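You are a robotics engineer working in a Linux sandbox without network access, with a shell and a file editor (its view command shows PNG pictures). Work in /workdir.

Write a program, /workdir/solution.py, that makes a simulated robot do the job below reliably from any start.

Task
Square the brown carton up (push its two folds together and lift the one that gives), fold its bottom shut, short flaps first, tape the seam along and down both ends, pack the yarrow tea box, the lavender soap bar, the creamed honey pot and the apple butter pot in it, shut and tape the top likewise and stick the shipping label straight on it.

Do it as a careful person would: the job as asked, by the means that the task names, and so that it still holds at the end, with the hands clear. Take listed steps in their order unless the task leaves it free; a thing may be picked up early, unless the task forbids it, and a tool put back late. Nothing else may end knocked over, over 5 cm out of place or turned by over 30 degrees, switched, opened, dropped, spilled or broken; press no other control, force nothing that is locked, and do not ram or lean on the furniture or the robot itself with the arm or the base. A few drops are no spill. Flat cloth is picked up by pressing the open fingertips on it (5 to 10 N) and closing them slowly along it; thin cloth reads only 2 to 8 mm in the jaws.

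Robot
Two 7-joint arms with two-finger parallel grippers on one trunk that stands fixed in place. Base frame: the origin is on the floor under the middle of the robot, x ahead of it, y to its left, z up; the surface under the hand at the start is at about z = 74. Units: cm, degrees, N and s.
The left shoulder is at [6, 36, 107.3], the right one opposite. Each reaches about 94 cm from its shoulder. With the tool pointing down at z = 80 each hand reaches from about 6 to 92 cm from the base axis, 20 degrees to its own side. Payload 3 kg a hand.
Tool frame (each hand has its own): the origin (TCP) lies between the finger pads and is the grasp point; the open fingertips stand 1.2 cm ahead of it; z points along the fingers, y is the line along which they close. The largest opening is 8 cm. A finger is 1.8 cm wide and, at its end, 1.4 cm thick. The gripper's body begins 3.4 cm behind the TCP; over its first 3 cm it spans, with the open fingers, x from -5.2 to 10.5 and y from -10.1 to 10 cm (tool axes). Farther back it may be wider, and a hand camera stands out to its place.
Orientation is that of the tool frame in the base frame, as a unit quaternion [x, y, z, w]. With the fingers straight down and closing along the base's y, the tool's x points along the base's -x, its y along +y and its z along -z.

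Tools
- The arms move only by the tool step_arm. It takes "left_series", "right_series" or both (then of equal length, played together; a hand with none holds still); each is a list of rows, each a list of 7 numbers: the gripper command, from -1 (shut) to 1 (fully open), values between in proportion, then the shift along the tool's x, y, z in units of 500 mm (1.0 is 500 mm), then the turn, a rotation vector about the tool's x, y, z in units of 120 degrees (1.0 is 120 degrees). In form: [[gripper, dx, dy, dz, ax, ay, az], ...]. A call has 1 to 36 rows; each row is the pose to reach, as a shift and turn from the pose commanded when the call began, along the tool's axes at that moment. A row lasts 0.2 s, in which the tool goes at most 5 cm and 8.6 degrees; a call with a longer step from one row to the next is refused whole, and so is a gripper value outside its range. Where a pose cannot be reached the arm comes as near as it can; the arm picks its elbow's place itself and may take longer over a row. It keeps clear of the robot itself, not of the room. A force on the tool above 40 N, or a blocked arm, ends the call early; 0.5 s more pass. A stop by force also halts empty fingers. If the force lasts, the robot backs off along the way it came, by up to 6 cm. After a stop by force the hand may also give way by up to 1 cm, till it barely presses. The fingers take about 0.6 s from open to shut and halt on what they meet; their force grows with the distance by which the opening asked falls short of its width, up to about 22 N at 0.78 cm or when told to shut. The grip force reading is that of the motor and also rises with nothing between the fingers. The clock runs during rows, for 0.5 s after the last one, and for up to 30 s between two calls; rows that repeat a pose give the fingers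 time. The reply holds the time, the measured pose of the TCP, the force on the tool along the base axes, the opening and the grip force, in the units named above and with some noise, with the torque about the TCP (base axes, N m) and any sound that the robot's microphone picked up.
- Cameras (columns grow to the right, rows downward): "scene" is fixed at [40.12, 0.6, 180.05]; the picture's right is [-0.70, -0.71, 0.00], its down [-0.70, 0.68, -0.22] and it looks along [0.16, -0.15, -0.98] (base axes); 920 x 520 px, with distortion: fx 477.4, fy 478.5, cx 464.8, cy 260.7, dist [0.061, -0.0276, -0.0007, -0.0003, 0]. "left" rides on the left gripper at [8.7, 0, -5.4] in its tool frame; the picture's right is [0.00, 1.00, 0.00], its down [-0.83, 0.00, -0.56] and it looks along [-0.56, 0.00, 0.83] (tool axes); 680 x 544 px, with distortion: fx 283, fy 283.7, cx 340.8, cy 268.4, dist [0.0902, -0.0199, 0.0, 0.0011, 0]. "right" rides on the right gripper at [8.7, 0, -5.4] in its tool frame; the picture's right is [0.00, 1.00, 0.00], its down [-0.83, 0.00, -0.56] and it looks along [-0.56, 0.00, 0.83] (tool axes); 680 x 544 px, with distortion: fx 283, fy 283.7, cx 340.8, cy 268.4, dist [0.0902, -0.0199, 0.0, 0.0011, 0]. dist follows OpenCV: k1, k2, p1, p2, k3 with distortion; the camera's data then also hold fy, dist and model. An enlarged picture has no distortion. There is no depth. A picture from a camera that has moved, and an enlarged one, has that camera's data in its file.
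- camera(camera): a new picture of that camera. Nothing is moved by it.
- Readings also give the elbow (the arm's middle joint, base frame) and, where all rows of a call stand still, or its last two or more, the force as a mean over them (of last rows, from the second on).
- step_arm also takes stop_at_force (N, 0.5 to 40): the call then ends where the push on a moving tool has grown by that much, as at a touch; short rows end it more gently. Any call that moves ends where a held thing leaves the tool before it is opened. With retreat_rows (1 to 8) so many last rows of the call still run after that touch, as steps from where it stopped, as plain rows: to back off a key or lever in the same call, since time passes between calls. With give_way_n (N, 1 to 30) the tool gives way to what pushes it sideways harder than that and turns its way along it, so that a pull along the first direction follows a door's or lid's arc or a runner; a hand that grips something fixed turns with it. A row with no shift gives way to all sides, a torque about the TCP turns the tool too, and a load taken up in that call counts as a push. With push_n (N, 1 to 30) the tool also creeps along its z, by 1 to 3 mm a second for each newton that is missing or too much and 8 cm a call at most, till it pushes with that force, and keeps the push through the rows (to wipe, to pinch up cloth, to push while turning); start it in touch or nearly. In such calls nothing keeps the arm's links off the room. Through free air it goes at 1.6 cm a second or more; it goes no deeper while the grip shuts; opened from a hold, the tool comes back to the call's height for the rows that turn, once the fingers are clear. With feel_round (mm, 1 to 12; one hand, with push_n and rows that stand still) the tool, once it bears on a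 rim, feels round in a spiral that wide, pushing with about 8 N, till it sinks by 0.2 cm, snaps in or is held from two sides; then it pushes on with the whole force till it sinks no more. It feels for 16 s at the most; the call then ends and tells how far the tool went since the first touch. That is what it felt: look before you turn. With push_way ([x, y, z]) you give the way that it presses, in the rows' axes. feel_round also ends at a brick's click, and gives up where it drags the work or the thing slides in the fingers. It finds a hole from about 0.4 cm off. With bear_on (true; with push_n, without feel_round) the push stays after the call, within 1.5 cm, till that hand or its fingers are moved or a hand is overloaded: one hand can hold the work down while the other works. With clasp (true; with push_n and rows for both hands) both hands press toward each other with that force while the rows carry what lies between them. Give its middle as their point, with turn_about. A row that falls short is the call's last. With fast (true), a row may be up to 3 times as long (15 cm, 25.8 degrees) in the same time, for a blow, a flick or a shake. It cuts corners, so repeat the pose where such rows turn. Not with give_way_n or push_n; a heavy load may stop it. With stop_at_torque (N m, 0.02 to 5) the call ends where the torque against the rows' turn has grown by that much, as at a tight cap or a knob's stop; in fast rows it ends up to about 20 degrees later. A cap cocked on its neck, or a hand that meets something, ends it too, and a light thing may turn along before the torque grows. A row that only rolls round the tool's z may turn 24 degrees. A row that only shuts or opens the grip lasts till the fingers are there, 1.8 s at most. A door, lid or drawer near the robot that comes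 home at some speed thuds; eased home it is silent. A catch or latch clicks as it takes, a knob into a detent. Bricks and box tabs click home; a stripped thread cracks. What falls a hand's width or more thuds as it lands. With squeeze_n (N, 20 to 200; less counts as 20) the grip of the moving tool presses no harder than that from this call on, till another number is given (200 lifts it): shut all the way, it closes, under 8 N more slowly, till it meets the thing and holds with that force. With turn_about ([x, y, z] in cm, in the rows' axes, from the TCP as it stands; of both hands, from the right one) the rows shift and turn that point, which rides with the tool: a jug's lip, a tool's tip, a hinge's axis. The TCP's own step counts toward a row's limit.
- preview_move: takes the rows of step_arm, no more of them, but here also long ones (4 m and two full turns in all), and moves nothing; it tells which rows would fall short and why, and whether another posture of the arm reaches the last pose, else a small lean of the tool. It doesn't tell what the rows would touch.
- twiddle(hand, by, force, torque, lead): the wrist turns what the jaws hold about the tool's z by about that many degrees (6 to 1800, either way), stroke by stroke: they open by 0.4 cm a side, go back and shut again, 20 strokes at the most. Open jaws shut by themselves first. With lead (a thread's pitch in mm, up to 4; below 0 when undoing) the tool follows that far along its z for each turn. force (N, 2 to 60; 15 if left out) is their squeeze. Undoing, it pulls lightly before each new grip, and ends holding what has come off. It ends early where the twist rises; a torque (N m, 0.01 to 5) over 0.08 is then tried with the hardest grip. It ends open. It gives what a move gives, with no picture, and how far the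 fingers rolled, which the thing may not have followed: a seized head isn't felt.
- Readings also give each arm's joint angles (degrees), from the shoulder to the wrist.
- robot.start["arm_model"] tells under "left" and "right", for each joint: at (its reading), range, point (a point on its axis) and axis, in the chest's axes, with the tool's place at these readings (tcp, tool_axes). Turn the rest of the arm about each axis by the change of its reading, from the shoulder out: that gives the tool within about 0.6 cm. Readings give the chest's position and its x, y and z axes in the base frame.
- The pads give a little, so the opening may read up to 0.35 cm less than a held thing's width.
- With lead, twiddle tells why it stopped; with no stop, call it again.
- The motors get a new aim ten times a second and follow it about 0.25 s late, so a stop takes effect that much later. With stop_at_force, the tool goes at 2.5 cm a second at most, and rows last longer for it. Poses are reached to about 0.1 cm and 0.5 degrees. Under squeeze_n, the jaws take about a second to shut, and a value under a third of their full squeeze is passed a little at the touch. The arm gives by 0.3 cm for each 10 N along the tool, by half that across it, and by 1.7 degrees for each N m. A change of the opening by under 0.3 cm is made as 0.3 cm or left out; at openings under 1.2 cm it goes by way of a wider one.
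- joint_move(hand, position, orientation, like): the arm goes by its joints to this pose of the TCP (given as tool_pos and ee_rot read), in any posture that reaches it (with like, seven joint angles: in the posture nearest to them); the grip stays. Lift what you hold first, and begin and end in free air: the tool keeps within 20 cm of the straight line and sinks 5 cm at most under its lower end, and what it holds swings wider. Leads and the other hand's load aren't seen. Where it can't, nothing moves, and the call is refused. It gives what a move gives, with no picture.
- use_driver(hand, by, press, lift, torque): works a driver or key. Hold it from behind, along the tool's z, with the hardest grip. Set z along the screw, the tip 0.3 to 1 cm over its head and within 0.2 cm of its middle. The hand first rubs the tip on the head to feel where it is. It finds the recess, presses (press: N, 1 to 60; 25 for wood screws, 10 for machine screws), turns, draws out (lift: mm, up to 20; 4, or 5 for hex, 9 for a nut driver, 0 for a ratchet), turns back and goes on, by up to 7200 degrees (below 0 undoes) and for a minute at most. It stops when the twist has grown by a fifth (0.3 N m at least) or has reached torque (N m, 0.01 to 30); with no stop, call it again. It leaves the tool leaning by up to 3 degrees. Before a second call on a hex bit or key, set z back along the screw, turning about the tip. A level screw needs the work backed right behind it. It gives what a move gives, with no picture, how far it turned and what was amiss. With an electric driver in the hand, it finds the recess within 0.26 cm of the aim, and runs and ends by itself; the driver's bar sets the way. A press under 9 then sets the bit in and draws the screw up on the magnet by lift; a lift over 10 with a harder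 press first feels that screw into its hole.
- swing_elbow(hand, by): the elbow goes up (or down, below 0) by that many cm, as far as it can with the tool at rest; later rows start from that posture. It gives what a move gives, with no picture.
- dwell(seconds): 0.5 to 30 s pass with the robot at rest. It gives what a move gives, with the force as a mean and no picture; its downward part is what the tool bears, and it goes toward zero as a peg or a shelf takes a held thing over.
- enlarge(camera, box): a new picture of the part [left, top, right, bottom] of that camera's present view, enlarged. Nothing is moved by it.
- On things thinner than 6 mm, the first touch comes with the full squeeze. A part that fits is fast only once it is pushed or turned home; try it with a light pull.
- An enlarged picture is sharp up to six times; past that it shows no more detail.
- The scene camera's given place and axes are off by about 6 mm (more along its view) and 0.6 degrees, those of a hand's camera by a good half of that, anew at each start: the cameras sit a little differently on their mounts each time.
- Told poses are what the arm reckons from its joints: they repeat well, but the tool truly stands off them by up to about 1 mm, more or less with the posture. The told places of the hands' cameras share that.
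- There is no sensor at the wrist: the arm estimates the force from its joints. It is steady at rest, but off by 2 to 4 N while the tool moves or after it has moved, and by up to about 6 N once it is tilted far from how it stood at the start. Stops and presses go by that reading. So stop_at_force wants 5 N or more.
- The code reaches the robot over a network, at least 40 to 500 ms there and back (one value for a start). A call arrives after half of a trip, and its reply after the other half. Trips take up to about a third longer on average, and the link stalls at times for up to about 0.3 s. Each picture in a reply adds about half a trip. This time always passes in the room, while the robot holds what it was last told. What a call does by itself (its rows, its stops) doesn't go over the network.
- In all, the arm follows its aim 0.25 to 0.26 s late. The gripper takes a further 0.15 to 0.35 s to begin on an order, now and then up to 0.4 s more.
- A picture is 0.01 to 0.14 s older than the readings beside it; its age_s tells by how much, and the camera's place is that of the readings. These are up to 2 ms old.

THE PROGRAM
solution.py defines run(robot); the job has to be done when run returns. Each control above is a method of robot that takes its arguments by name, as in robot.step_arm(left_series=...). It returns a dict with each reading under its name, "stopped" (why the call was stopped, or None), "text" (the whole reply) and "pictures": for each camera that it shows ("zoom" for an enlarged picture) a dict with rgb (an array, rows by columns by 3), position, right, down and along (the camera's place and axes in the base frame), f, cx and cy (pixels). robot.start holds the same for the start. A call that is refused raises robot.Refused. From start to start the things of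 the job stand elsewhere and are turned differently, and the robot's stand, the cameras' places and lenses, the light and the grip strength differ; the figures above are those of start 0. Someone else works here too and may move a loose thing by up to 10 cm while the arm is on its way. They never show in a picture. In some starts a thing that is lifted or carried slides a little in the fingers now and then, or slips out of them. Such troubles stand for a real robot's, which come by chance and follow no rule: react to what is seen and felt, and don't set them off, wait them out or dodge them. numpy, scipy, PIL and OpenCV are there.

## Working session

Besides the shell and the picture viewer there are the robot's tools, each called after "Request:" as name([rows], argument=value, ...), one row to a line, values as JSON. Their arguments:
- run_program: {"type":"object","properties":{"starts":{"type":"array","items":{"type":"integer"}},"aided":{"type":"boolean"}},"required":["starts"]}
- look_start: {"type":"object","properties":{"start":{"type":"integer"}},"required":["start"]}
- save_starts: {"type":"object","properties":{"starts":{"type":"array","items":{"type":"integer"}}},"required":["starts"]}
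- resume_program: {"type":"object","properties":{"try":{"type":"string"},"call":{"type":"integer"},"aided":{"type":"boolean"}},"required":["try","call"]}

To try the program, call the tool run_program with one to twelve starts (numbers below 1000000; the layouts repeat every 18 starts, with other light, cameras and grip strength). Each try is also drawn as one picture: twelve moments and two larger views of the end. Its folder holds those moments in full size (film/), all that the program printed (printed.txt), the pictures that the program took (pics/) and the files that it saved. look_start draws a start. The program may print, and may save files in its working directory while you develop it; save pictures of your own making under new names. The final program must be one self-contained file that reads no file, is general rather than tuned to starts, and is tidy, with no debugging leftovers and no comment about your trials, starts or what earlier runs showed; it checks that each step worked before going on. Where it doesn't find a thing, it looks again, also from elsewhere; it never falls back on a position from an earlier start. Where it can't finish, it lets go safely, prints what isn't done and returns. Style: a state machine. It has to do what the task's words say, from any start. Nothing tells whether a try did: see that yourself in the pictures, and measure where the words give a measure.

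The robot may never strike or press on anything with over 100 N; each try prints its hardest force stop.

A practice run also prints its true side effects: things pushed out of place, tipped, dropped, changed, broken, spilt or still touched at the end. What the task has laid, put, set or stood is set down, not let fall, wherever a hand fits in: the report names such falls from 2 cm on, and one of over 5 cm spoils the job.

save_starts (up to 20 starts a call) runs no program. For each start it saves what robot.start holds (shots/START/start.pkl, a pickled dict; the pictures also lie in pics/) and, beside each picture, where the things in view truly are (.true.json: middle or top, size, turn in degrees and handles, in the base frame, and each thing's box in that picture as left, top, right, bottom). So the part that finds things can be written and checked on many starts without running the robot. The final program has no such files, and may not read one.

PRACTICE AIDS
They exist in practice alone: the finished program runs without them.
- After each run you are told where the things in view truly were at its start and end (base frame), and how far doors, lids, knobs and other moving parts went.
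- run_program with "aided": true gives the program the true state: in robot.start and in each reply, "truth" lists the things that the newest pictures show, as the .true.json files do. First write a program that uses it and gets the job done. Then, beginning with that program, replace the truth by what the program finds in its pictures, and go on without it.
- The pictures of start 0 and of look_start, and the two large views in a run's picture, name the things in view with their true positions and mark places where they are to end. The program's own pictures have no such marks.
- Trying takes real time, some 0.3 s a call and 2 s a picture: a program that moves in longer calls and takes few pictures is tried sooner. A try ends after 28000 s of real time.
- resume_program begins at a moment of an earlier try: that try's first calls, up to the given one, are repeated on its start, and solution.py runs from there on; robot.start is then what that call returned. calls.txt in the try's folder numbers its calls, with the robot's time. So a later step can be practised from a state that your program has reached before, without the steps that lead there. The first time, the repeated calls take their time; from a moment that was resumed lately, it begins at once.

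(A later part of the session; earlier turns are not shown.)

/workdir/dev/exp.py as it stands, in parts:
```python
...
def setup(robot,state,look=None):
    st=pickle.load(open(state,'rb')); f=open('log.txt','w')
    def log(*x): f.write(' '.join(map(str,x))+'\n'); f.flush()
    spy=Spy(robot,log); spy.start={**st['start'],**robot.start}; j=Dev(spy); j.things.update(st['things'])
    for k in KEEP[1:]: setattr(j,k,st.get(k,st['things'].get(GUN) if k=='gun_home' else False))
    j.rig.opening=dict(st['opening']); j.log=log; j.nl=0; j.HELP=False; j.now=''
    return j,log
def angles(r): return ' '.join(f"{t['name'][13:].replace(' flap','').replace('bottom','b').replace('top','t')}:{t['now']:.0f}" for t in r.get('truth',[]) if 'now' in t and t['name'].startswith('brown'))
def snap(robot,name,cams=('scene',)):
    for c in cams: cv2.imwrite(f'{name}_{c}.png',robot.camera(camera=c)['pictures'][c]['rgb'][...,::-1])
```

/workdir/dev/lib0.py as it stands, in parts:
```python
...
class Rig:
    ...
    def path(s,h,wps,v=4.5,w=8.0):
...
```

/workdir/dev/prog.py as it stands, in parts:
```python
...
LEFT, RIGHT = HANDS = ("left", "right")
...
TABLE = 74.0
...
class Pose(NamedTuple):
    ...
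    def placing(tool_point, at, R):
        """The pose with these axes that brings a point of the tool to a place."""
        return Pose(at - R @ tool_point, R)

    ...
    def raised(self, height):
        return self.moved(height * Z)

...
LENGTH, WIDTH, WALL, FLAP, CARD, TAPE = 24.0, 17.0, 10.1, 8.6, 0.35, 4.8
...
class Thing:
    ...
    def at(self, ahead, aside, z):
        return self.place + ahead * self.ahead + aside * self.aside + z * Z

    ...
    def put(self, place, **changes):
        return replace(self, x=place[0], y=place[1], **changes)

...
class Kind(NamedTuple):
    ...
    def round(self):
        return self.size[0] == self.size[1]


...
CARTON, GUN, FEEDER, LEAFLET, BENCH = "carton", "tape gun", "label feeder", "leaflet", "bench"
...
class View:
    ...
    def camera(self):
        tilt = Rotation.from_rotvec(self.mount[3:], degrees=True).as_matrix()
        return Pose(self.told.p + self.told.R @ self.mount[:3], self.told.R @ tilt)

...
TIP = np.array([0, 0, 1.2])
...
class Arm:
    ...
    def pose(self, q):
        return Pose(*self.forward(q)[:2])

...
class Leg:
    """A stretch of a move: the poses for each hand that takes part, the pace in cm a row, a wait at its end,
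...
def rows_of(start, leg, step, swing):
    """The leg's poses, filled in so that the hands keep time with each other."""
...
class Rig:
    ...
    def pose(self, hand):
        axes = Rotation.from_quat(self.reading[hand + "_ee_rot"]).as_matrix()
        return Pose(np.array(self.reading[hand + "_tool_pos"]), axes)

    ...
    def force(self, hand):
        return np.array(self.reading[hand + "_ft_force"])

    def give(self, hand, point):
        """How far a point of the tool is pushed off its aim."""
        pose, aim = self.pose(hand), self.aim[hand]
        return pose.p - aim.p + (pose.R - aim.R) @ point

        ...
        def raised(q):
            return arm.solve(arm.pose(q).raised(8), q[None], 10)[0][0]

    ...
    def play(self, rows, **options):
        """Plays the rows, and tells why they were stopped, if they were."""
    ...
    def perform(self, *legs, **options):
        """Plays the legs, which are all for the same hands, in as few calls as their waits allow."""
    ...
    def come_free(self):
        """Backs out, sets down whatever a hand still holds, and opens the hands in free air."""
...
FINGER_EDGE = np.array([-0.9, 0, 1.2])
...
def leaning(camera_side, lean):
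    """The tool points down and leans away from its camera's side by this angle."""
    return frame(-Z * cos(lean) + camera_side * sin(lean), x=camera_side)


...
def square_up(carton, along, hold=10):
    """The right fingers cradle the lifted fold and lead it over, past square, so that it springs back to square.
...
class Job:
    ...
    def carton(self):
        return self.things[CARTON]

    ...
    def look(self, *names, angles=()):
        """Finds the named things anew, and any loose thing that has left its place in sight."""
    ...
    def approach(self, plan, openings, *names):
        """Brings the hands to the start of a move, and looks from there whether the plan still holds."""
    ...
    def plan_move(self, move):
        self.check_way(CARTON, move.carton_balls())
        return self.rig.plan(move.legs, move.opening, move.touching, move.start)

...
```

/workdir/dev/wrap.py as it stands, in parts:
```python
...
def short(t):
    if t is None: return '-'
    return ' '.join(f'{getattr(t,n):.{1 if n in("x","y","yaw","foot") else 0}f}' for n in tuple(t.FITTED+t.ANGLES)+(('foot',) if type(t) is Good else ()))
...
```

```bash
cd /workdir; diff /tmp/src_v1/5_moves.py src/5_moves.py | head -30; grep -A12 '^open_up' runs/073_start1018/log.txt | cut -c1-170 | head -60; echo; for s in 1019 1028 1026 1015; do grep 'passed its limit' runs/073_start$s/log.txt | grep '#' | cut -c1-110; done
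```

```text
4a5
> CLASP_DEPTH = 7.4  # under the rim of the carton, when it stands bottom up
47c48
<     height = np.interp(lean, [8, 29], [0.45, 1.1])
---
>     height = np.interp(lean, [8, 29], [0.28, 1.1])
146,147c147
<     under_rim, goal = 7.4, replace(site, stance=UPRIGHT)
<     take, put = carton.rim - under_rim, TABLE + CARD + under_rim + 0.05
---
>     goal, take, put = replace(site, stance=UPRIGHT), carton.rim - CLASP_DEPTH, TABLE + CARD + CLASP_DEPTH + 0.05
148a149,168
> 
> 
> def shift_inverted(carton, site):
>     """The carton is clasped by its long walls and set on the site, still bottom up."""
>     goal, height = carton.put(site.place, yaw=site.yaw), carton.rim - CLASP_DEPTH
>     return Move(carton, goal, OPEN, roll(carton, height, goal, height + 0.05, WIDTH / 2, 0, (13, 13)))
> 
> 
> def shove(carton, aside, hand):
>     """One hand slides the open carton sideways, with its fingers against the inside of a long wall."""
>     out, goal = np.sign(aside) * carton.aside, carton.put(carton.at(0, aside, 0))
> 
>     def fingers(where, slack):
>         spot = where.at(0, 0, carton.rim - 2.2) + (WIDTH / 2 - slack) * out
>         return Pose.placing(FINGER_EDGE, spot, leaning(-out, -10))
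> 
>     legs = [Leg({hand: [fingers(carton, 1.5).raised(HOVER + 4), fingers(carton, 1.5).raised(4)]}),
>             Leg({hand: [fingers(carton, 1.5), fingers(goal, -0.1), fingers(goal, 1.5)]}, 0.8),
open_up call 33 t92 real 454
  plan 1.4
    #34 t98 joint_move left lF[-1, 1, 2] w5.20 rF[1, 2, -1] w5.20  
    #35 t100 joint_move right lF[0, 1, 1] w5.20 rF[0, 4, 0] w5.20  
  look 8 carton seen 54.0 -10.0 -90.2 2 | true 54.0 -9.8 -89.9 2 | 7s
    #38 t111 step_arm l36r36 lF[0, 9, 0] w5.20 rF[1, -8, -1] w5.20  
    #39 t119 step_arm l31r31 lF[1, -1, -1] w5.20 rF[-1, 0, 0] w5.20  
  look 9 carton seen 54.2 -9.8 -90.2 14 | true 54.2 -9.7 -90.2 14 | 14s
square call 41 t119 real 511
  plan 1.9
    #42 t127 step_arm l4r4 lF[1, -1, -1] w6.01 rF[0, 0, -1] w6.01  
    #43 t130 joint_move right lF[1, -1, -1] w6.01 rF[0, 1, 0] w6.01  
  look 10 carton seen 54.2 -9.8 -90.2 14 | true 54.2 -9.7 -90.2 14 | 6s

    #38 t113 step_arm l36r36 lF[0, -2, -1] w6.02 rF[0, 0, 1] w6.02 stopped in row 25 (left hand): the force on
    #61 t177 step_arm l36r36 lF[0, -1, 0] w6.02 rF[1, 0, 0] w6.02 stopped in row 23 (left hand): the force on 
    #88 t243 step_arm l36r36 lF[1, 0, 0] w6.02 rF[1, 0, 0] w6.02 stopped in row 26 (left hand): the force on t
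    #115 t309 step_arm l36r36 lF[-1, 0, 0] w6.02 rF[1, 0, 0] w6.02 stopped in row 27 (left hand): the force on
    #142 t429 step_arm l36r36 lF[-2, 0, 2] w6.02 rF[1, -1, 1] w6.05 stopped in row 30 (left hand): the force o
    #169 t528 step_arm l36r36 lF[-1, 1, 2] w6.02 rF[1, -2, 0] w6.05 stopped in row 28 (left hand): the force o
    #57 t151 step_arm l36r36 lF[-1, 2, -2] w6.00 rF[-2, -3, 2] w6.02 stopped in row 26 (left hand): the force 
    #80 t212 step_arm l36r36 lF[0, 0, 0] w5.95 rF[-2, -2, 1] w6.00 stopped in row 26 (left hand): the force on
    #108 t278 step_arm l36r36 lF[0, 1, 0] w5.98 rF[-2, -4, 2] w6.02 stopped in row 29 (left hand): the force o
    #135 t396 step_arm l36r36 lF[-2, 0, 0] w5.98 rF[-1, -3, 2] w6.00 stopped in row 27 (left hand): the force 
    #162 t492 step_arm l36r36 lF[-1, 1, -1] w5.98 rF[-1, -4, 0] w6.02 stopped in row 26 (left hand): the force
    #189 t573 step_arm l36r36 lF[1, 0, -1] w5.98 rF[-2, -4, 0] w6.02 stopped in row 29 (left hand): the force 
    #46 t126 step_arm l36r36 lF[-1, 4, 5] w6.03 rF[-1, 0, 0] w6.03 stopped in row 29 (left hand): the force on
    #69 t192 step_arm l36r36 lF[0, 2, 1] w6.00 rF[-1, -1, 2] w6.00 stopped in row 28 (left hand): the force on
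    #97 t263 step_arm l36r36 lF[0, 2, 1] w6.00 rF[-1, -1, 0] w6.00 stopped in row 25 (left hand): the force on
    #46 t124 step_arm l36r36 lF[0, 0, 0] w5.99 rF[1, 1, -1] w5.99 stopped in row 25 (left hand): the force on 
```

```bash
cd /workdir; for s in 1008 1009 1010 1011 1012 1013 1014 1020 1021 1022 1023 1024; do echo $s $(grep -c 'square:' runs/071_start$s/printed.txt) ; done; tail -20 runs/073_start1013/log.txt | cut -c1-200; cat runs/073_start1013/printed.txt
```

```text
1008 1
1009 0
1010 0
1011 1
1012 0
1013 0
1014 0
1020 0
1021 1
1022 0
1023 0
1024 0
    #73 t210 joint_move left lF[2, -1, 0] w8.00 rF[3, 1, 1] w8.00  
    #74 t212 joint_move right lF[1, -1, -2] w8.00 rF[3, 0, 0] w8.00  
  find 15 carton bottom up sealed False seen 69.4 -13.9 57.4 89 -17 -0 -25 1 | true 69.5 -13.7 57.8 89 -16 -0 -25 -0
    #77 t222 joint_move right lF[0, -2, 0] w8.00 rF[2, 0, 1] w8.00  
    #78 t225 joint_move left lF[1, -2, 0] w8.00 rF[1, 0, 1] w8.00  
    #81 t228 joint_move right lF[0, -2, -1] w8.00 rF[1, -1, 0] w8.00  
  gun 17 seen 75.4 -64.6 10.1 roll 0 | true [75.4, -64.6, 76.9] 10.0 tilt 0 | 34s
spread call 83 t228 real 745
  !! Cramped: the right arm does not reach
recover call 83 t228 real 745
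    #84 t237 joint_move left lF[-1, -3, 0] w8.00 rF[2, 0, 0] w8.00  
    #85 t240 joint_move right lF[-1, -2, 0] w8.00 rF[1, 0, 0] w8.00  
    #88 t242 joint_move left lF[0, -1, 0] w8.00 rF[2, 1, 0] w8.00  
    #89 t245 joint_move right lF[1, -1, -1] w8.00 rF[0, 0, 1] w8.00  
    #92 t247 joint_move left lF[0, -2, 1] w8.00 rF[1, 0, 0] w8.00  
    #93 t249 joint_move right lF[0, -1, -1] w8.00 rF[2, 0, 1] w8.00  
  find 20 carton bottom up sealed False seen 69.4 -13.9 57.4 89 -17 -1 -25 1 | true 69.5 -13.7 57.7 89 -16 -0 -25 -0
    #96 t263 joint_move right lF[1, -2, 0] w8.00 rF[1, 0, 2] w8.00  
    #97 t266 joint_move left lF[1, -1, 1] w8.00 rF[1, 0, 3] w8.00  
    #100 t268 joint_move right lF[0, -1, 1] w8.00 rF[1, -1, 1] w8.00  
spread: the right arm does not reach
spread: the right arm does not reach
```

```bash
cd /workdir; free -m; dmesg 2>/dev/null | tail -5; cat /sys/fs/cgroup/memory.events /sys/fs/cgroup/memory.peak /sys/fs/cgroup/memory.max 2>/dev/null; ls runs/073_start1013 | head -50 | tr '\n' ' '; tail -3 runs/073_start1013/calls.txt | cut -c1-200; grep -v '  plan' runs/073_start1013/log.txt | sed -n '/^square/,/^recover/p' | cut -c1-150 | head -50; cat dev/exp.py; df -h /workdir | tail -1
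```

```text
               total        used        free      shared  buff/cache   available
Mem:            3984         345        3224          13         649        3638
Swap:              0           0           0
calls.txt film film.png log.txt look_001.pkl look_002.pkl look_003.pkl look_004.pkl look_005.pkl look_006.pkl look_007.pkl look_008.pkl look_009.pkl look_010.pkl look_011.pkl look_012.pkl look_013.pkl look_014.pkl look_015.pkl look_016.pkl look_017.pkl look_018.pkl look_019.pkl look_020.pkl look_021.pkl look_022.pkl pics printed.txt solution.py state_0.pkl state_25.pkl state_34.pkl state_45.pkl state_55.pkl state_67.pkl state_8.pkl state_83.pkl 100 268.5 s joint_move
101 268.7 s camera
102 268.8 s camera
square call 34 t90 real 429
    #35 t97 step_arm l4r4 lF[2, -2, 0] w6.05 rF[2, 0, -1] w6.00  
    #36 t99 joint_move right lF[1, -2, -1] w6.05 rF[0, -2, 1] w6.00  
  look 8 carton seen 71.5 -13.1 -93.1 14 | true 71.5 -13.1 -92.5 14 | 7s
    #39 t110 step_arm l36r36 lF[1, 0, 0] w6.05 rF[1, -4, 1] w6.03  
    #40 t117 step_arm l36r36 lF[0, -1, 2] w6.05 rF[1, -3, 2] w6.02  
    #41 t121 step_arm l15r15 lF[1, -1, 1] w6.05 rF[-3, -8, 16] w6.02  
    #42 t131 dwell  lF[1, -1, 1] w6.05 rF[-1, -7, 16] w6.02  
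    #43 t136 step_arm l21r21 lF[1, -1, 0] w6.05 rF[2, 1, 1] w6.00  
  look 9 carton seen 71.1 -21.6 -93.2 100 | true 71.3 -20.0 -92.8 93 | 9s BAD
stand call 45 t136 real 517
    #46 t142 joint_move left lF[1, -1, 0] w6.05 rF[1, 0, 2] w6.00  
    #47 t144 joint_move right lF[1, -2, 1] w6.05 rF[2, 1, 2] w6.00  
    #48 t146 joint_move right lF[0, -1, 1] w6.05 rF[0, 0, 3] w6.00  
  look 10 carton seen 71.1 -20.6 -93.3 94 | true 71.3 -20.0 -92.8 93 | 13s
    #51 t156 step_arm l36r36 lF[4, 9, 1] w6.05 rF[-1, -15, 1] w6.02  
    #52 t163 step_arm l36r36 lF[2, 10, 1] w6.05 rF[-2, -13, 0] w6.02  
    #53 t167 step_arm l17r17 lF[-1, -1, 2] w6.05 rF[2, -2, 2] w6.00  
  look 11 carton seen 61.9 -8.8 71.7 90 -3 1 -0 -0 | true 61.9 -8.9 72.3 90 0 -0 0 -0 | 10s
spread call 55 t167 real 601
    #56 t172 step_arm l4r4 lF[-2, -1, 3] w8.00 rF[2, -2, 3] w8.00  
    #57 t174 joint_move left lF[-1, -2, 2] w8.00 rF[3, -3, 4] w8.00  
    #58 t176 joint_move left lF[0, -2, 2] w8.00 rF[2, -2, 2] w8.00  
    #59 t178 joint_move right lF[1, -1, 1] w8.00 rF[3, 0, 1] w8.00  
    #60 t180 joint_move right lF[0, -2, 1] w8.00 rF[3, 0, 1] w8.00  
  look 12 carton seen 61.9 -9.0 72.1 90 -2 0 0 -0 | true 61.9 -8.9 72.3 90 0 -0 0 -0 | 8s
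    #63 t188 step_arm l29r29 lF[0, -1, 1] w8.00 rF[2, -3, 26] w8.00  
    #64 t194 dwell  lF[0, -1, 1] w8.00 rF[2, -3, 26] w8.00  
    #65 t197 step_arm l11r11 lF[-1, -1, 0] w8.00 rF[2, 1, 0] w8.00  
  look 13 carton seen 69.4 -13.7 57.3 90 -17 0 -24 -0 | true 69.5 -13.7 57.8 89 -16 -0 -25 -0 | 12s
spread call 67 t197 real 660
  !! Cramped: the right arm does not reach
recover call 67 t197 real 661
# experiments from a resumed moment
import sys,pickle; sys.path.insert(0,'/workdir/dev')
from wrap import *
def setup(robot,state,look=None):
    st=pickle.load(open(state,'rb')); f=open('log.txt','w')
    def log(*x): f.write(' '.join(map(str,x))+'\n'); f.flush()
    spy=Spy(robot,log); spy.start={**st['start'],**robot.start}; j=Dev(spy); j.things.update(st['things'])
    for k in KEEP[1:]: setattr(j,k,st.get(k,st['things'].get(GUN) if k=='gun_home' else False))
    j.rig.opening=dict(st['opening']); j.log=log; j.nl=0; j.HELP=False; j.now=''
    return j,log
def angles(r): return ' '.join(f"{t['name'][13:].replace(' flap','').replace('bottom','b').replace('top','t')}:{t['now']:.0f}" for t in r.get('truth',[]) if 'now' in t and t['name'].startswith('brown'))
def snap(robot,name,cams=('scene',)):
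    for c in cams: cv2.imwrite(f'{name}_{c}.png',robot.camera(camera=c)['pictures'][c]['rgb'][...,::-1])
/dev/vda        252G  8.3G   73G  11% /
```

```bash
cd /workdir; cat > solution.py <<'EOF'
import sys; sys.path.insert(0,'/workdir/dev')
from exp import *
import prog
def run(robot):
    j,log=setup(robot,'/workdir/runs/073_start1018/state_41.pkl'); rig=j.rig
    j.stand_site=replace(j.fold_site,yaw=72)
    for H in (0.28,0.45,0.6):
        def fold_stop(carton, shift=0.0, lean=8.0):
            height = np.interp(lean, [8, 29], [H, 1.1])
            spot = carton.at(shift - LENGTH / 2 - 0.4, 0, TABLE + height)
            return Pose.placing(FINGER_EDGE, spot, leaning(-carton.ahead, -lean))
        prog.fold_stop=fold_stop
        m=square_up(j.carton,9); j.approach(j.plan_move(m),dict.fromkeys(HANDS,6),CARTON); m=square_up(j.carton,9)
        log('H',H,short(j.carton))
        rig.perform(*m.legs[:2]); rows=rows_of(rig.aim,m.legs[2],1.0,3)
        for i in range(0,12,2):
            st=rig.play({h:rows[h][i:i+2] for h in HANDS})
            log('   ',i,'give L',rig.give(LEFT,FINGER_EDGE).round(2),'R',rig.give(RIGHT,TIP).round(2),'aimL',(rig.aim[LEFT].p+rig.aim[LEFT].R@FINGER_EDGE).round(2),'M',rig.reading['left_moment'],st)
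            if i==4: snap(robot,f'h{H}',('left',))
            if st: break
        rig.come_free(); j.look(CARTON,angles=['corner'])
EOF
grep -n 'def ' src/3_vision.py
```

```text
10:def balanced(rgb, clear):
18:def widened(image, size):
22:def colour_masks(lab):
39:    def __init__(self, picture, mount, robot_balls):
63:    def camera(self):
67:    def project(self, points):
72:    def on_level(self, pixels, z):
76:    def index(self, pixels):
79:    def sees(self, points, blocks):
85:    def across(self, points, ways):
92:    def strength(tensor, normal):
99:    def merit(strength):
102:    def nearest_edges(self, points, ways, reach):
113:    def shows(self, colour, points, spread, blocks):
120:def matches(thing, views, others, reach):
129:def merits(thing, views, others, reach=0.15):
133:def support(thing, views, others, reach=0.15):
137:def refine(things, views, others, reaches=(0.6, 0.3, 0.15), mounts=()):
144:        def changed(change):
151:        def misses(change):
164:def candidates(guess, views, others, far, wide, grain):
186:def distinct(ranked, count):
194:def is_in_sight(thing, views, others):
200:def is_there(thing, views, others, reach=0.15):
210:def settle(thing, views, others, angles):
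218:def locate(guess, views, others, far=(12, 12), wide=30, reach=0.15, angles=()):
229:def tape_shows(carton, views):
238:def find_bench(views):
254:def shapes_of(things, but=()):
258:def search_bench(name, bench, views, others, reach=0.15):
270:def survey(views, mounts):
```

Request:
resume_program(try="073_start1018", call=41, aided=true)

```text
start 1018: the program crashed; ended at 120 s after 0 calls; force stops 0; side effects: none; picture: runs/074_start1018/film.png
truly, at the start (base frame, cm): brown carton middle [51.9, -9.3, 74.2], turned -76.0 degrees; yarrow tea box middle [66.7, 28.5, 75.8], turned 173.0 degrees; brown carton inside top [47.5, -10.5, 82.8], turned -76.0 degrees; lavender soap bar middle [58.1, 17.7, 75.3], turned -165.0 degrees; creamed honey pot middle [44.5, 11.7, 76.0], turned -168.0 degrees; apple butter pot middle [46.5, 28.1, 76.0], turned 136.0 degrees; shipping label middle [77.3, 21.2, 81.5], turned -92.0 degrees; brown carton back top flap middle [65.2, -23.5, 75.2], turned to 0.0 degrees (shut 90.0, open 0.0); brown carton back wall middle [56.1, -25.8, 75.2], turned to 178.0 degrees (shut 90.0, open 0.0); brown carton right top flap middle [65.7, -27.0, 74.5], turned to -0.0 degrees (shut 90.0, open 0.0); brown carton right wall middle [57.0, -29.2, 74.5], turned to 2.0 degrees (shut 90.0, open 0.0); brown carton front top flap middle [60.9, -7.0, 74.2], turned to 0.0 degrees (shut 90.0, open 0.0); brown carton left top flap middle [59.7, -3.7, 74.9], turned to 0.0 degrees (shut 90.0, open 0.0); brown carton back bottom flap middle [47.0, -28.1, 75.2], turned to 0.0 degrees (shut 90.0, open 0.0); brown carton left wall middle [51.0, -5.9, 74.9], turned to 2.0 degrees (shut 90.0, open 0.0); brown carton right bottom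 flap middle [48.3, -31.4, 74.5], turned to -0.0 degrees (shut 90.0, open 0.0)
truly, at the end (base frame, cm): brown carton middle [54.2, -9.7, 74.2], turned -90.0 degrees; yarrow tea box middle [66.7, 28.5, 75.8], turned 173.0 degrees; brown carton inside top [49.7, -9.7, 82.8], turned -90.0 degrees; lavender soap bar middle [58.1, 17.7, 75.3], turned -165.0 degrees; creamed honey pot middle [41.8, 16.3, 76.0], turned -168.0 degrees; apple butter pot middle [46.5, 28.1, 76.0], turned 136.0 degrees; shipping label middle [77.3, 21.2, 81.5], turned -92.0 degrees; brown carton left wall middle [54.2, -5.9, 76.5], turned to 13.4 degrees (shut 90.0, open 0.0); brown carton right wall middle [54.1, -30.1, 76.1], turned to 13.4 degrees (shut 90.0, open 0.0); brown carton back wall middle [54.1, -26.3, 78.5], turned to 166.6 degrees (shut 90.0, open 0.0); brown carton left bottom flap middle [45.2, -5.9, 76.5], turned to 0.0 degrees (shut 90.0, open 0.0); brown carton right bottom flap middle [45.1, -30.0, 76.1], turned to 0.1 degrees (shut 90.0, open 0.0); brown carton left top flap middle [63.2, -6.0, 76.5], turned to 0.0 degrees (shut 90.0, open 0.0); brown carton right top flap middle [63.1, -30.1, 76.1], turned to 0.0 degrees (shut 90.0, open 0.0); brown carton back bottom flap middle [44.8, -26.2, 78.5], turned to 0.0 degrees (shut 90.0, open 0.0); brown carton back top flap middle [63.5, -26.3, 78.5], turned to 0.0 degrees (shut 90.0, open 0.0)
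truly, parts that move: brown carton back top flap turns from 90 (shut) to 0 (open) degrees: 0 at the start, 0 to 0 on the way, 0 at the end; brown carton back wall turns from 90 (shut) to 0 (open) degrees: 178 at the start, 158 to 178 on the way, 166.6 at the end; brown carton right top flap turns from 90 (shut) to 0 (open) degrees: -0 at the start, -0 to -0 on the way, 0 at the end; brown carton right wall turns from 90 (shut) to 0 (open) degrees: 2 at the start, 2 to 22 on the way, 13.4 at the end; brown carton front top flap turns from 90 (shut) to 0 (open) degrees: 0 at the start, 0 to 0 on the way, 0 at the end; brown carton left top flap turns from 90 (shut) to 0 (open) degrees: 0 at the start, 0 to 0 on the way, 0 at the end; brown carton back bottom flap turns from 90 (shut) to 0 (open) degrees: 0 at the start, 0 to 0 on the way, 0 at the end; brown carton left wall turns from 90 (shut) to 0 (open) degrees: 2 at the start, 2 to 22 on the way, 13.4 at the end
Traceback (most recent call last):
  File "solution.py", line 13, in run
    m=square_up(j.carton,9); j.approach(j.plan_move(m),dict.fromkeys(HANDS,6),CARTON); m=square_up(j.carton,9)
                                        ~~~~~~~~~~~^^^
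  File "/workdir/dev/prog.py", line 1845, in plan_move
    self.check_way(CARTON, move.carton_balls())
    ~~~~~~~~~~~~~~^^^^^^^^^^^^^^^^^^^^^^^^^^^^^
  File "/workdir/dev/prog.py", line 1842, in check_way
    raise Blocked(other, balls)
prog.Blocked: the tape gun is in the way
```

```bash
cd /workdir; sed -i 's/square_up(j.carton,9)/square_up(j.carton,6)/g' solution.py; cat src/3_vision.py | sed -n 36,200p
```

```text
class View:
    """A hand camera's picture without distortion, with its colours, its edges and the parts that the robot covers."""

    def __init__(self, picture, mount, robot_balls):
        self.mount = mount
        axes = np.column_stack([picture[way] for way in ("right", "down", "along")])
        self.told = Pose(np.array(picture["position"]), axes)
        self.lens = np.array([[picture["f"], 0, picture["cx"]], [0, picture["fy"], picture["cy"]], [0, 0, 1]])
        taken = picture["rgb"].astype(np.float32) / 255
        rgb, inside = (cv2.undistort(image, self.lens, np.array(picture["dist"]))
                       for image in (taken, np.ones(taken.shape[:2], np.uint8)))
        inside[int(picture["cy"] + PALM_IN_VIEW * picture["fy"]):] = 0
        for ball in robot_balls:
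            pixels, depth = self.project(ball[:3] + 1.15 * ball[3] * BALL_SURFACE)
            if depth.min() > 0.5:
                cv2.fillConvexPoly(inside, cv2.convexHull(pixels.astype(np.int32)), 0)
        self.clear = cv2.erode(inside, np.ones((9, 9)), borderValue=0) > 0
        self.lab = balanced(rgb, self.clear)
        self.colours = colour_masks(self.lab)
        across, down = (cv2.Sobel(self.lab, -1, *way) * np.float32([1, 1.5, 1.5]) / 8 for way in ((1, 0), (0, 1)))
        pairs = (across, across), (across, down), (down, down)
        self.tensor = np.dstack([(a * b).sum(2) * self.clear for a, b in pairs])
        edges = [self.merit(self.strength(self.tensor, np.float32(heading(180 * i / BINS)))) for i in range(BINS)]
        self.near_edges = {grain: np.array([cv2.GaussianBlur(widened(edge, size), (0, 0), size / 4) for edge in edges])
                           for grain, size in ((COARSE, 7), (FINE, 3))}

    @property
    def camera(self):
        tilt = Rotation.from_rotvec(self.mount[3:], degrees=True).as_matrix()
        return Pose(self.told.p + self.told.R @ self.mount[:3], self.told.R @ tilt)

    def project(self, points):
        camera = self.camera
        seen = ((points - camera.p).reshape(-1, 3) @ (camera.R @ self.lens.T)).reshape(points.shape)
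        return seen[..., :2] / np.maximum(seen[..., 2:], 0.1), seen[..., 2]

    def on_level(self, pixels, z):
        rays = np.c_[pixels, np.ones(len(pixels))] @ np.linalg.inv(self.lens).T @ self.camera.R.T
        return self.camera.p + rays * (z - self.camera.p[2]) / np.minimum(rays[:, 2:], -0.05)

    def index(self, pixels):
        return tuple(np.clip(pixels[..., 1 - i] + 0.5, 0, self.clear.shape[i] - 1).astype(int) for i in (0, 1))

    def sees(self, points, blocks):
        seen, eye = self.clear[self.index(self.project(points)[0])], self.camera.p
        for block in blocks:
            seen[seen] = ~block.hides(eye, points[seen])
        return seen

    def across(self, points, ways):
        """The pixels of the points of an edge, the way across the edge there, and the pixels to a cm."""
        pixels, depth = self.project(points)
        along = self.project(points + 0.1 * ways)[0] - pixels + 1e-9
        return pixels, unit(along[..., ::-1] * [1, -1]), self.lens[0, 0] / np.maximum(depth, 0.1)

    @staticmethod
    def strength(tensor, normal):
        """How sharply the colour changes across this way, less what it changes along it."""
        a, b = normal[..., 0], normal[..., 1]
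        across = tensor[..., 0] * a * a + 2 * tensor[..., 1] * a * b + tensor[..., 2] * b * b
        return np.sqrt(np.maximum(across - 4 * (tensor[..., 0] + tensor[..., 2] - across), 0))

    @staticmethod
    def merit(strength):
        return np.clip((strength - 0.5) / (strength + 1.0) * 1.3, 0, 1)

    def nearest_edges(self, points, ways, reach):
        """For each point, the best edge of the picture within reach: its pixel, the way across it and its merit."""
        pixels, normals, scale = self.across(points, ways)
        shares = np.linspace(-1, 1, 21)
        spans = normals * (reach * scale + 1)[:, None]
        line = (pixels[:, None] + shares[:, None] * spans[:, None]).astype(np.float32)
        strength = self.strength(cv2.remap(self.tensor, line, None, cv2.INTER_LINEAR), normals[:, None])
        peak = (strength[:, 1:-1] >= strength[:, :-2]) & (strength[:, 1:-1] > strength[:, 2:])
        merit = self.merit(strength[:, 1:-1]) * peak * (1 - 0.7 * shares[1:-1] ** 2)
        return line[np.arange(len(line)), merit.argmax(1) + 1], normals, merit.max(1)

    def shows(self, colour, points, spread, blocks):
        """Which of the points are in sight and have this colour within so many pixels."""
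        shown = widened(np.uint8(self.colours[colour] & self.clear), spread)[self.index(self.project(points)[0])] > 0
        shown[shown] = self.sees(points[shown], blocks)
        return shown


def matches(thing, views, others, reach):
    """For each view that shows the thing: which of its edge points are in sight, and the picture's edges near them."""
    points, ways = thing.edges()
    for view in views:
        seen = view.sees(points, thing.shapes() + others)
        if seen.any():
            yield view, seen, *view.nearest_edges(points[seen], ways[seen], reach)


def merits(thing, views, others, reach=0.15):
    return np.concatenate([[], *(match[-1] for match in matches(thing, views, others, reach))])


def support(thing, views, others, reach=0.15):
    return (merits(thing, views, others, reach) - 0.25).sum()


def refine(things, views, others, reaches=(0.6, 0.3, 0.15), mounts=()):
    """Moves the things, and the cameras on the given mounts, until their edges lie on the pictures' edges."""
    for reach in reaches:
        found = [list(matches(thing, views, others + shapes_of(dict(enumerate(things)), [index]), reach))
                 for index, thing in enumerate(things)]
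        start = np.array(mounts)

        def changed(change):
            values = iter(change)
            for mount, was in zip(mounts, start):
                mount[:] = was + [next(values) for _ in was]
            return [replace(thing, **{name: getattr(thing, name) + next(values) * (1 if name in LENGTHS else 6)
                                      for name in thing.FITTED + thing.ANGLES}) for thing in things]

        def misses(change):
            parts = [change, 3 * (start.ravel() + change[:start.size])]
            for thing, own in zip(changed(change), found):
                points = thing.edges()[0]
                parts += [((view.project(points[seen])[0] - pixels) * normals).sum(1) * merit
                          for view, seen, pixels, normals, merit in own]
            return np.concatenate(parts)

        count = start.size + sum(len(thing.FITTED + thing.ANGLES) for thing in things)
        things = changed(least_squares(misses, np.zeros(count), loss="soft_l1", f_scale=0.3 + 2 * reach, max_nfev=4).x)
    return things


def candidates(guess, views, others, far, wide, grain):
    """The places and turns, within these bounds of the guess, where the thing's colour and edges agree best with
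    the views, as (score, thing), best first."""
    grid = guess.place + [(x, y, 0) for x, y in product(steps(-far[0], far[0], grain), steps(-far[1], far[1], grain))]
    (points, ways), (colour, spots), shapes = guess.edges(), guess.tint(), guess.shapes()
    in_sight = [np.flatnonzero(~np.any([block.hides(view.camera.p, points) for block in shapes], 0)) for view in views]
    ranked = []
    for yaw in steps(-wide, wide, 70 * grain / np.linalg.norm((points - guess.place)[:, :2], axis=1).max()):
        R = turn(Z, yaw)
        probes = grid[:, None] + (spots - guess.place) @ R.T
        places = grid[np.max([view.shows(colour, probes, 7, others) for view in views], 0).mean(1) > 0.5]
        score = np.zeros(len(places))
        for view, seen in zip(views, in_sight):
            some = seen[::1 + len(seen) // 70]
            pixels, normals, _ = view.across(places[:, None] + (points[some] - guess.place) @ R.T, ways[some] @ R.T)
            bins = np.rint(np.arctan2(normals[..., 1], normals[..., 0]) / np.pi * BINS).astype(int) % BINS
            rows, columns = view.index(pixels)
            score += ((view.near_edges[grain][bins, rows, columns] - 0.3) * view.clear[rows, columns]).mean(1)
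        ranked += [(score[i], guess.put(places[i], yaw=guess.yaw + yaw)) for i in np.argsort(-score)[:50]]
    return sorted(ranked, key=lambda entry: -entry[0])


def distinct(ranked, count):
    best = []
    for _, thing in ranked:
        if len(best) < count and not any(thing.is_near(other, 1.6, 15, 360) for other in best):
            best.append(thing)
    return best


def is_in_sight(thing, views, others):
    """Whether a view from near by would show all of the thing."""
    spots = thing.tint()[1]
    return any(view.sees(spots, others).all() and view.project(spots)[1].max() < 45 for view in views)


def is_there(thing, views, others, reach=0.15):
```

Request:
resume_program(try="073_start1018", call=41, aided=true)

```text
start 1018: the program ran to its end; ended at 233 s after 64 calls; force stops 0; side effects: none; picture: runs/075_start1018/film.png
truly, at the start (base frame, cm): brown carton middle [51.9, -9.3, 74.2], turned -76.0 degrees; yarrow tea box middle [66.7, 28.5, 75.8], turned 173.0 degrees; brown carton inside top [47.5, -10.5, 82.8], turned -76.0 degrees; lavender soap bar middle [58.1, 17.7, 75.3], turned -165.0 degrees; creamed honey pot middle [44.5, 11.7, 76.0], turned -168.0 degrees; apple butter pot middle [46.5, 28.1, 76.0], turned 136.0 degrees; shipping label middle [77.3, 21.2, 81.5], turned -92.0 degrees; brown carton back top flap middle [65.2, -23.5, 75.2], turned to 0.0 degrees (shut 90.0, open 0.0); brown carton back wall middle [56.1, -25.8, 75.2], turned to 178.0 degrees (shut 90.0, open 0.0); brown carton right top flap middle [65.7, -27.0, 74.5], turned to -0.0 degrees (shut 90.0, open 0.0); brown carton right wall middle [57.0, -29.2, 74.5], turned to 2.0 degrees (shut 90.0, open 0.0); brown carton front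 top flap middle [60.9, -7.0, 74.2], turned to 0.0 degrees (shut 90.0, open 0.0); brown carton left top flap middle [59.7, -3.7, 74.9], turned to 0.0 degrees (shut 90.0, open 0.0); brown carton back bottom flap middle [47.0, -28.1, 75.2], turned to 0.0 degrees (shut 90.0, open 0.0); brown carton left wall middle [51.0, -5.9, 74.9], turned to 2.0 degrees (shut 90.0, open 0.0); brown carton right bottom flap middle [48.3, -31.4, 74.5], turned to -0.0 degrees (shut 90.0, open 0.0)
truly, at the end (base frame, cm): brown carton middle [54.2, -8.8, 74.2], turned -90.0 degrees; yarrow tea box middle [66.7, 28.5, 75.8], turned 173.0 degrees; brown carton inside top [49.7, -8.8, 82.8], turned -90.0 degrees; lavender soap bar middle [58.1, 17.7, 75.3], turned -165.0 degrees; creamed honey pot middle [41.8, 16.3, 76.0], turned -168.0 degrees; apple butter pot middle [46.5, 28.1, 76.0], turned 136.0 degrees; shipping label middle [77.3, 21.2, 81.5], turned -92.0 degrees; brown carton back wall middle [54.2, -25.3, 78.7], turned to 165.9 degrees (shut 90.0, open 0.0); brown carton right wall middle [54.2, -29.1, 76.3], turned to 14.1 degrees (shut 90.0, open 0.0); brown carton left wall middle [54.2, -5.0, 76.6], turned to 14.1 degrees (shut 90.0, open 0.0); brown carton back bottom flap middle [44.8, -25.3, 78.7], turned to 0.0 degrees (shut 90.0, open 0.0); brown carton right bottom flap middle [45.2, -29.1, 76.3], turned to 0.0 degrees (shut 90.0, open 0.0); brown carton back top flap middle [63.6, -25.3, 78.7], turned to 0.0 degrees (shut 90.0, open 0.0); brown carton right top flap middle [63.2, -29.1, 76.3], turned to -0.0 degrees (shut 90.0, open 0.0); brown carton left bottom flap middle [45.2, -5.0, 76.6], turned to 0.0 degrees (shut 90.0, open 0.0); brown carton left top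 flap middle [63.2, -5.0, 76.6], turned to 0.0 degrees (shut 90.0, open 0.0)
truly, parts that move: brown carton back top flap turns from 90 (shut) to 0 (open) degrees: 0 at the start, 0 to 0 on the way, 0 at the end; brown carton back wall turns from 90 (shut) to 0 (open) degrees: 178 at the start, 137.9 to 178 on the way, 165.9 at the end; brown carton right top flap turns from 90 (shut) to 0 (open) degrees: -0 at the start, -0 to -0 on the way, -0 at the end; brown carton right wall turns from 90 (shut) to 0 (open) degrees: 2 at the start, 2 to 42.1 on the way, 14.1 at the end; brown carton front top flap turns from 90 (shut) to 0 (open) degrees: 0 at the start, 0 to 0 on the way, 0 at the end; brown carton left top flap turns from 90 (shut) to 0 (open) degrees: 0 at the start, 0 to 0 on the way, 0 at the end; brown carton back bottom flap turns from 90 (shut) to 0 (open) degrees: 0 at the start, 0 to 0 on the way, 0 at the end; brown carton left wall turns from 90 (shut) to 0 (open) degrees: 2 at the start, 2 to 42.1 on the way, 14.1 at the end
```

```bash
cd /workdir; grep -v 'joint_move\|plan' runs/075_start1018/log.txt | awk '/^H/{p=1;n=0} p&&n++<15' | cut -c1-150; ls runs/075_start1018/*.png
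```

```text
H 0.28 54.2 -9.8 -90.2 14
    #5 t132 step_arm l13r13 lF[0, 1, -1] w6.01 rF[-1, -2, 1] w6.04  
    #6 t134 step_arm l2r2 lF[1, 0, -1] w6.01 rF[0, 0, -1] w6.01  
    0 give L [-0.02  0.01  0.01] R [ 0.07 -0.02  0.05] aimL [54.26  2.61 74.28] M [0.29, 0.29, 0.09] None
    #7 t135 step_arm l2r2 lF[1, 1, -1] w5.99 rF[0, 0, 0] w6.03  
    2 give L [-0.07  0.06  0.03] R [-0.01 -0.03 -0.01] aimL [54.26  2.33 74.28] M [0.21, 0.0, 0.04] None
    #8 t136 step_arm l2r2 lF[1, 2, 0] w5.99 rF[0, -1, 0] w6.04  
    4 give L [-0.02  0.08 -0.01] R [ 0.01 -0.05  0.03] aimL [54.26  1.79 74.28] M [0.22, 0.01, 0.15] None
    #9 t138 step_arm l2r2 lF[-1, 4, 0] w6.01 rF[0, -1, 0] w6.04  
    6 give L [-0.02  0.06  0.01] R [ 0.06 -0.04  0.03] aimL [54.26  1.23 74.28] M [0.01, 0.1, 0.15] None
    #10 t140 step_arm l2r2 lF[0, 3, 2] w6.01 rF[1, -1, -2] w6.04  
    8 give L [-0.    0.05  0.03] R [0.02 0.01 0.09] aimL [54.26  0.4  74.28] M [0.14, -0.15, -0.04] None
    #11 t141 step_arm l2r2 lF[1, 3, 0] w5.99 rF[0, 1, 0] w6.04  
    10 give L [-0.03  0.02  0.02] R [ 0.01 -0.05  0.02] aimL [54.25 -0.71 74.28] M [0.05, 0.1, 0.19] None
    #12 t143 step_arm l3r3 lF[1, -1, -1] w6.01 rF[1, 2, 1] w6.02  
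H 0.45 54.3 -9.5 -90.0 14
    #25 t170 step_arm l13r13 lF[1, 3, 0] w6.01 rF[0, -2, 1] w6.04  
    #26 t171 step_arm l2r2 lF[1, 2, 0] w6.01 rF[0, -2, 0] w6.03  
    0 give L [-0.01 -0.   -0.  ] R [ 0.06 -0.04  0.02] aimL [54.26  2.92 74.45] M [-0.07, 0.13, 0.07] None
    #27 t172 step_arm l2r2 lF[0, 3, 1] w6.01 rF[0, -1, 0] w6.04  
    2 give L [-0.02  0.03  0.01] R [-0.01 -0.04 -0.01] aimL [54.26  2.65 74.45] M [-0.04, 0.12, 0.23] None
    #28 t174 step_arm l2r2 lF[1, 5, 1] w6.01 rF[1, -1, 0] w6.04  
    4 give L [-0.06  0.06  0.01] R [ 0.01 -0.02  0.01] aimL [54.26  2.1  74.45] M [0.05, 0.18, -0.03] None
    #29 t176 step_arm l2r2 lF[0, 5, 0] w6.01 rF[2, -1, -1] w6.04  
    6 give L [-0.    0.02 -0.01] R [-0.01 -0.07  0.01] aimL [54.26  1.55 74.45] M [-0.13, 0.04, -0.08] None
    #30 t177 step_arm l2r2 lF[1, 3, -1] w6.01 rF[2, -1, 0] w6.04  
    8 give L [-0.08  0.05 -0.03] R [ 0.05 -0.04  0.04] aimL [54.26  0.71 74.45] M [0.11, -0.02, 0.16] None
    #31 t178 step_arm l2r2 lF[0, 3, -2] w6.01 rF[1, -1, 0] w6.04  
    10 give L [ 0.04  0.05 -0.06] R [ 0.01 -0.05 -0.  ] aimL [54.26 -0.41 74.45] M [0.11, -0.02, 0.19] None
    #32 t180 step_arm l3r3 lF[1, 0, 0] w6.01 rF[1, 2, 3] w6.03  
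H 0.6 54.3 -9.1 -90.1 14
    #45 t207 step_arm l13r13 lF[0, 1, 0] w5.98 rF[0, -2, 0] w6.04  
    #46 t209 step_arm l2r2 lF[0, 1, 0] w5.98 rF[1, 0, -1] w6.02  
    0 give L [-0.01  0.03  0.01] R [ 0.07 -0.04  0.04] aimL [54.32  3.25 74.6 ] M [0.25, 0.05, 0.14] None
    #47 t210 step_arm l2r2 lF[-1, 1, 0] w5.98 rF[0, -1, -1] w6.03  
    2 give L [ 0.02  0.06 -0.  ] R [-0.   -0.03  0.04] aimL [54.32  2.98 74.6 ] M [0.15, -0.38, 0.3] None
    #48 t211 step_arm l2r2 lF[1, 3, 1] w5.98 rF[1, -2, 0] w6.04  
    4 give L [-0.05  0.04 -0.03] R [ 0.01 -0.05  0.03] aimL [54.32  2.43 74.6 ] M [0.09, -0.03, 0.15] None
    #49 t214 step_arm l2r2 lF[2, 2, -1] w5.99 rF[1, 0, 0] w6.04  
    6 give L [ 0.02 -0.   -0.01] R [ 0.04 -0.06  0.04] aimL [54.32  1.87 74.6 ] M [0.14, 0.25, 0.18] None
    #50 t215 step_arm l2r2 lF[0, 3, 1] w5.99 rF[1, 0, -2] w6.04  
    8 give L [ 0.03  0.03 -0.05] R [ 0.01 -0.01  0.05] aimL [54.32  1.04 74.6 ] M [0.37, -0.06, 0.19] None
    #51 t216 step_arm l2r2 lF[0, 2, 0] w5.98 rF[0, -2, -1] w6.04  
    10 give L [-0.02  0.03  0.03] R [ 0.11 -0.04  0.04] aimL [54.32 -0.08 74.6 ] M [0.11, 0.04, 0.2] None
    #52 t218 step_arm l3r3 lF[0, 1, 0] w5.98 rF[1, -1, 3] w6.04  
runs/075_start1018/film.png
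runs/075_start1018/h0.28_left.png
runs/075_start1018/h0.45_left.png
runs/075_start1018/h0.6_left.png
```

```bash
cd /workdir; grep -h 'square:\|open_up:' runs/071*/printed.txt | cut -c1-70; cat runs/072_start1011/solution.py | head -40; grep -v 'joint_move\|plan' runs/072_start1011/log.txt | cut -c1-170 | head -70; grep -l 'square.*passed its limit\|open_up.*passed its limit' runs/*/printed.txt | tr '\n' ' '
```

```text
square: the arm stopped: stopped in row 32 (left hand): the force on t
square: the arm stopped: stopped in row 27 (left hand): the force on t
square: the arm stopped: stopped in row 31 (left hand): the force on t
import sys,pickle; sys.path.insert(0,'/workdir/dev')
import cv2,numpy as np
def run(robot):
    r=robot.start
    pickle.dump({k:v for k,v in r.items() if k!='pictures'},open('r.pkl','wb'))
    for k in r:
        if k.startswith('left'): print(k,r[k])
    p=robot.camera(camera='scene'); cv2.imwrite('scene.png',p['pictures']['scene']['rgb'][...,::-1])
    for t in p['truth']:
        if 'label' in t['name']: print(t)
    z=robot.enlarge(camera='scene',box=[380,20,680,240]); cv2.imwrite('zoom.png',z['pictures']['zoom']['rgb'][...,::-1])
runs/071_start1008/printed.txt runs/071_start1011/printed.txt runs/071_start1021/printed.txt runs/073_start1011/printed.txt runs/073_start1015/printed.txt runs/073_start1016/printed.txt runs/073_start1018/printed.txt runs/073_start1019/printed.txt runs/073_start1022/printed.txt runs/073_start1025/printed.txt runs/073_start1026/printed.txt runs/073_start1028/printed.txt grep: runs/072_start1011/log.txt: No such file or directory
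```

```bash
cd /workdir; cat > solution.py <<'EOF'
import sys; sys.path.insert(0,'/workdir/dev')
from exp import *
import prog
def run(robot):
    j,log=setup(robot,'/workdir/runs/073_start1018/state_41.pkl'); rig=j.rig
    j.stand_site=replace(j.fold_site,yaw=72)
    def use(H,lean0=8):
        def fold_stop(carton, shift=0.0, lean=8.0):
            height = np.interp(lean, [8, 29], [H, 1.1])
            spot = carton.at(shift - LENGTH / 2 - 0.4, 0, TABLE + height)
            return Pose.placing(FINGER_EDGE, spot, leaning(-carton.ahead, -lean))
        prog.fold_stop=fold_stop
    use(.28); m=square_up(j.carton,6); j.approach(j.plan_move(m),dict.fromkeys(HANDS,6),CARTON)
    def show(tag,st):
        p=rig.pose(LEFT); log('  ',tag,'edge',(p.p+p.R@FINGER_EDGE).round(2),'F',rig.force(LEFT),st and st[:30])
    for H in (0.28,0.15,0.0,-0.15):
        use(H); m=square_up(j.carton.put(j.carton.at(-7,0,0)),6); rows=[]; a=dict(rig.aim)
        for leg in m.legs[:3]:
            r=rows_of(a,leg,leg.step,leg.swing); rows+=r[LEFT]; a={h:r[h][-1] for h in HANDS}
        st=rig.play({LEFT:rows[:36]}); show(f'alone H{H}',st)
        rig.trail=[]; rig.perform(Leg({LEFT:[rig.aim[LEFT].raised(12)]}))
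    for N in (36,24,27):
        use(.28); m=square_up(j.carton,6); j.approach(j.plan_move(m),dict.fromkeys(HANDS,6),CARTON); m=square_up(j.carton,6); rows={h:[] for h in HANDS}; a=dict(rig.aim)
        for leg in m.legs[:3]:
            r=rows_of(a,leg,leg.step,leg.swing); a={h:r[h][-1] for h in HANDS}
            for h in HANDS: rows[h]+=r[h]
        st=rig.play({h:rows[h][:N] for h in HANDS}); show(f'both N{N}',st); log(rig.reading['text'][:700].replace('\n',' | ')) if st else None
        log('   aims',[(rows[LEFT][i].p+rows[LEFT][i].R@FINGER_EDGE).round(2)[1:].tolist() for i in range(20,30)])
        r=robot.camera(camera='left'); log('   ',angles(r)); cv2.imwrite(f'n{N}.png',r['pictures']['left']['rgb'][...,::-1])
        rig.come_free(); j.look(CARTON,angles=['corner'])
EOF
```

```text
(no output)
```

Request:
resume_program(try="073_start1018", call=41, aided=true)

```text
start 1018: the program ran to its end; ended at 230 s after 39 calls; force stops 5, the hardest at 40 N; side effects: none; picture: runs/076_start1018/film.png
truly, at the start (base frame, cm): brown carton middle [51.9, -9.3, 74.2], turned -76.0 degrees; yarrow tea box middle [66.7, 28.5, 75.8], turned 173.0 degrees; brown carton inside top [47.5, -10.5, 82.8], turned -76.0 degrees; lavender soap bar middle [58.1, 17.7, 75.3], turned -165.0 degrees; creamed honey pot middle [44.5, 11.7, 76.0], turned -168.0 degrees; apple butter pot middle [46.5, 28.1, 76.0], turned 136.0 degrees; shipping label middle [77.3, 21.2, 81.5], turned -92.0 degrees; brown carton back top flap middle [65.2, -23.5, 75.2], turned to 0.0 degrees (shut 90.0, open 0.0); brown carton back wall middle [56.1, -25.8, 75.2], turned to 178.0 degrees (shut 90.0, open 0.0); brown carton right top flap middle [65.7, -27.0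, 74.5], turned to -0.0 degrees (shut 90.0, open 0.0); brown carton right wall middle [57.0, -29.2, 74.5], turned to 2.0 degrees (shut 90.0, open 0.0); brown carton front top flap middle [60.9, -7.0, 74.2], turned to 0.0 degrees (shut 90.0, open 0.0); brown carton left top flap middle [59.7, -3.7, 74.9], turned to 0.0 degrees (shut 90.0, open 0.0); brown carton back bottom flap middle [47.0, -28.1, 75.2], turned to 0.0 degrees (shut 90.0, open 0.0); brown carton left wall middle [51.0, -5.9, 74.9], turned to 2.0 degrees (shut 90.0, open 0.0); brown carton right bottom flap middle [48.3, -31.4, 74.5], turned to -0.0 degrees (shut 90.0, open 0.0)
truly, at the end (base frame, cm): brown carton middle [54.2, -8.9, 74.2], turned -90.0 degrees; yarrow tea box middle [66.7, 28.5, 75.8], turned 173.0 degrees; brown carton inside top [49.7, -8.9, 82.8], turned -90.0 degrees; lavender soap bar middle [58.1, 17.7, 75.3], turned -165.0 degrees; creamed honey pot middle [41.8, 16.3, 76.0], turned -168.0 degrees; apple butter pot middle [46.5, 28.1, 76.0], turned 136.0 degrees; shipping label middle [77.3, 21.2, 81.5], turned -92.0 degrees; brown carton back wall middle [54.2, -25.4, 78.7], turned to 165.8 degrees (shut 90.0, open 0.0); brown carton right wall middle [54.2, -29.2, 76.3], turned to 14.2 degrees (shut 90.0, open 0.0); brown carton left wall middle [54.2, -5.1, 76.6], turned to 14.2 degrees (shut 90.0, open 0.0); brown carton back bottom flap middle [44.8, -25.4, 78.7], turned to 0.0 degrees (shut 90.0, open 0.0); brown carton back top flap middle [63.6, -25.4, 78.7], turned to 0.0 degrees (shut 90.0, open 0.0); brown carton right bottom flap middle [45.2, -29.2, 76.3], turned to 0.0 degrees (shut 90.0, open 0.0); brown carton right top flap middle [63.2, -29.2, 76.3],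 turned to 0.0 degrees (shut 90.0, open 0.0); brown carton left top flap middle [63.2, -5.1, 76.6], turned to 0.0 degrees (shut 90.0, open 0.0); brown carton left bottom flap middle [45.2, -5.1, 76.6], turned to 0.0 degrees (shut 90.0, open 0.0)
truly, parts that move: brown carton back top flap turns from 90 (shut) to 0 (open) degrees: 0 at the start, 0 to 0 on the way, 0 at the end; brown carton back wall turns from 90 (shut) to 0 (open) degrees: 178 at the start, 130.2 to 178 on the way, 165.8 at the end; brown carton right top flap turns from 90 (shut) to 0 (open) degrees: -0 at the start, -0 to -0 on the way, 0 at the end; brown carton right wall turns from 90 (shut) to 0 (open) degrees: 2 at the start, 2 to 49.8 on the way, 14.2 at the end; brown carton front top flap turns from 90 (shut) to 0 (open) degrees: 0 at the start, 0 to 0.1 on the way, 0.1 at the end; brown carton left top flap turns from 90 (shut) to 0 (open) degrees: 0 at the start, 0 to 0 on the way, 0 at the end; brown carton back bottom flap turns from 90 (shut) to 0 (open) degrees: 0 at the start, 0 to 0 on the way, 0 at the end; brown carton left wall turns from 90 (shut) to 0 (open) degrees: 2 at the start, 2 to 49.8 on the way, 14.2 at the end
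```

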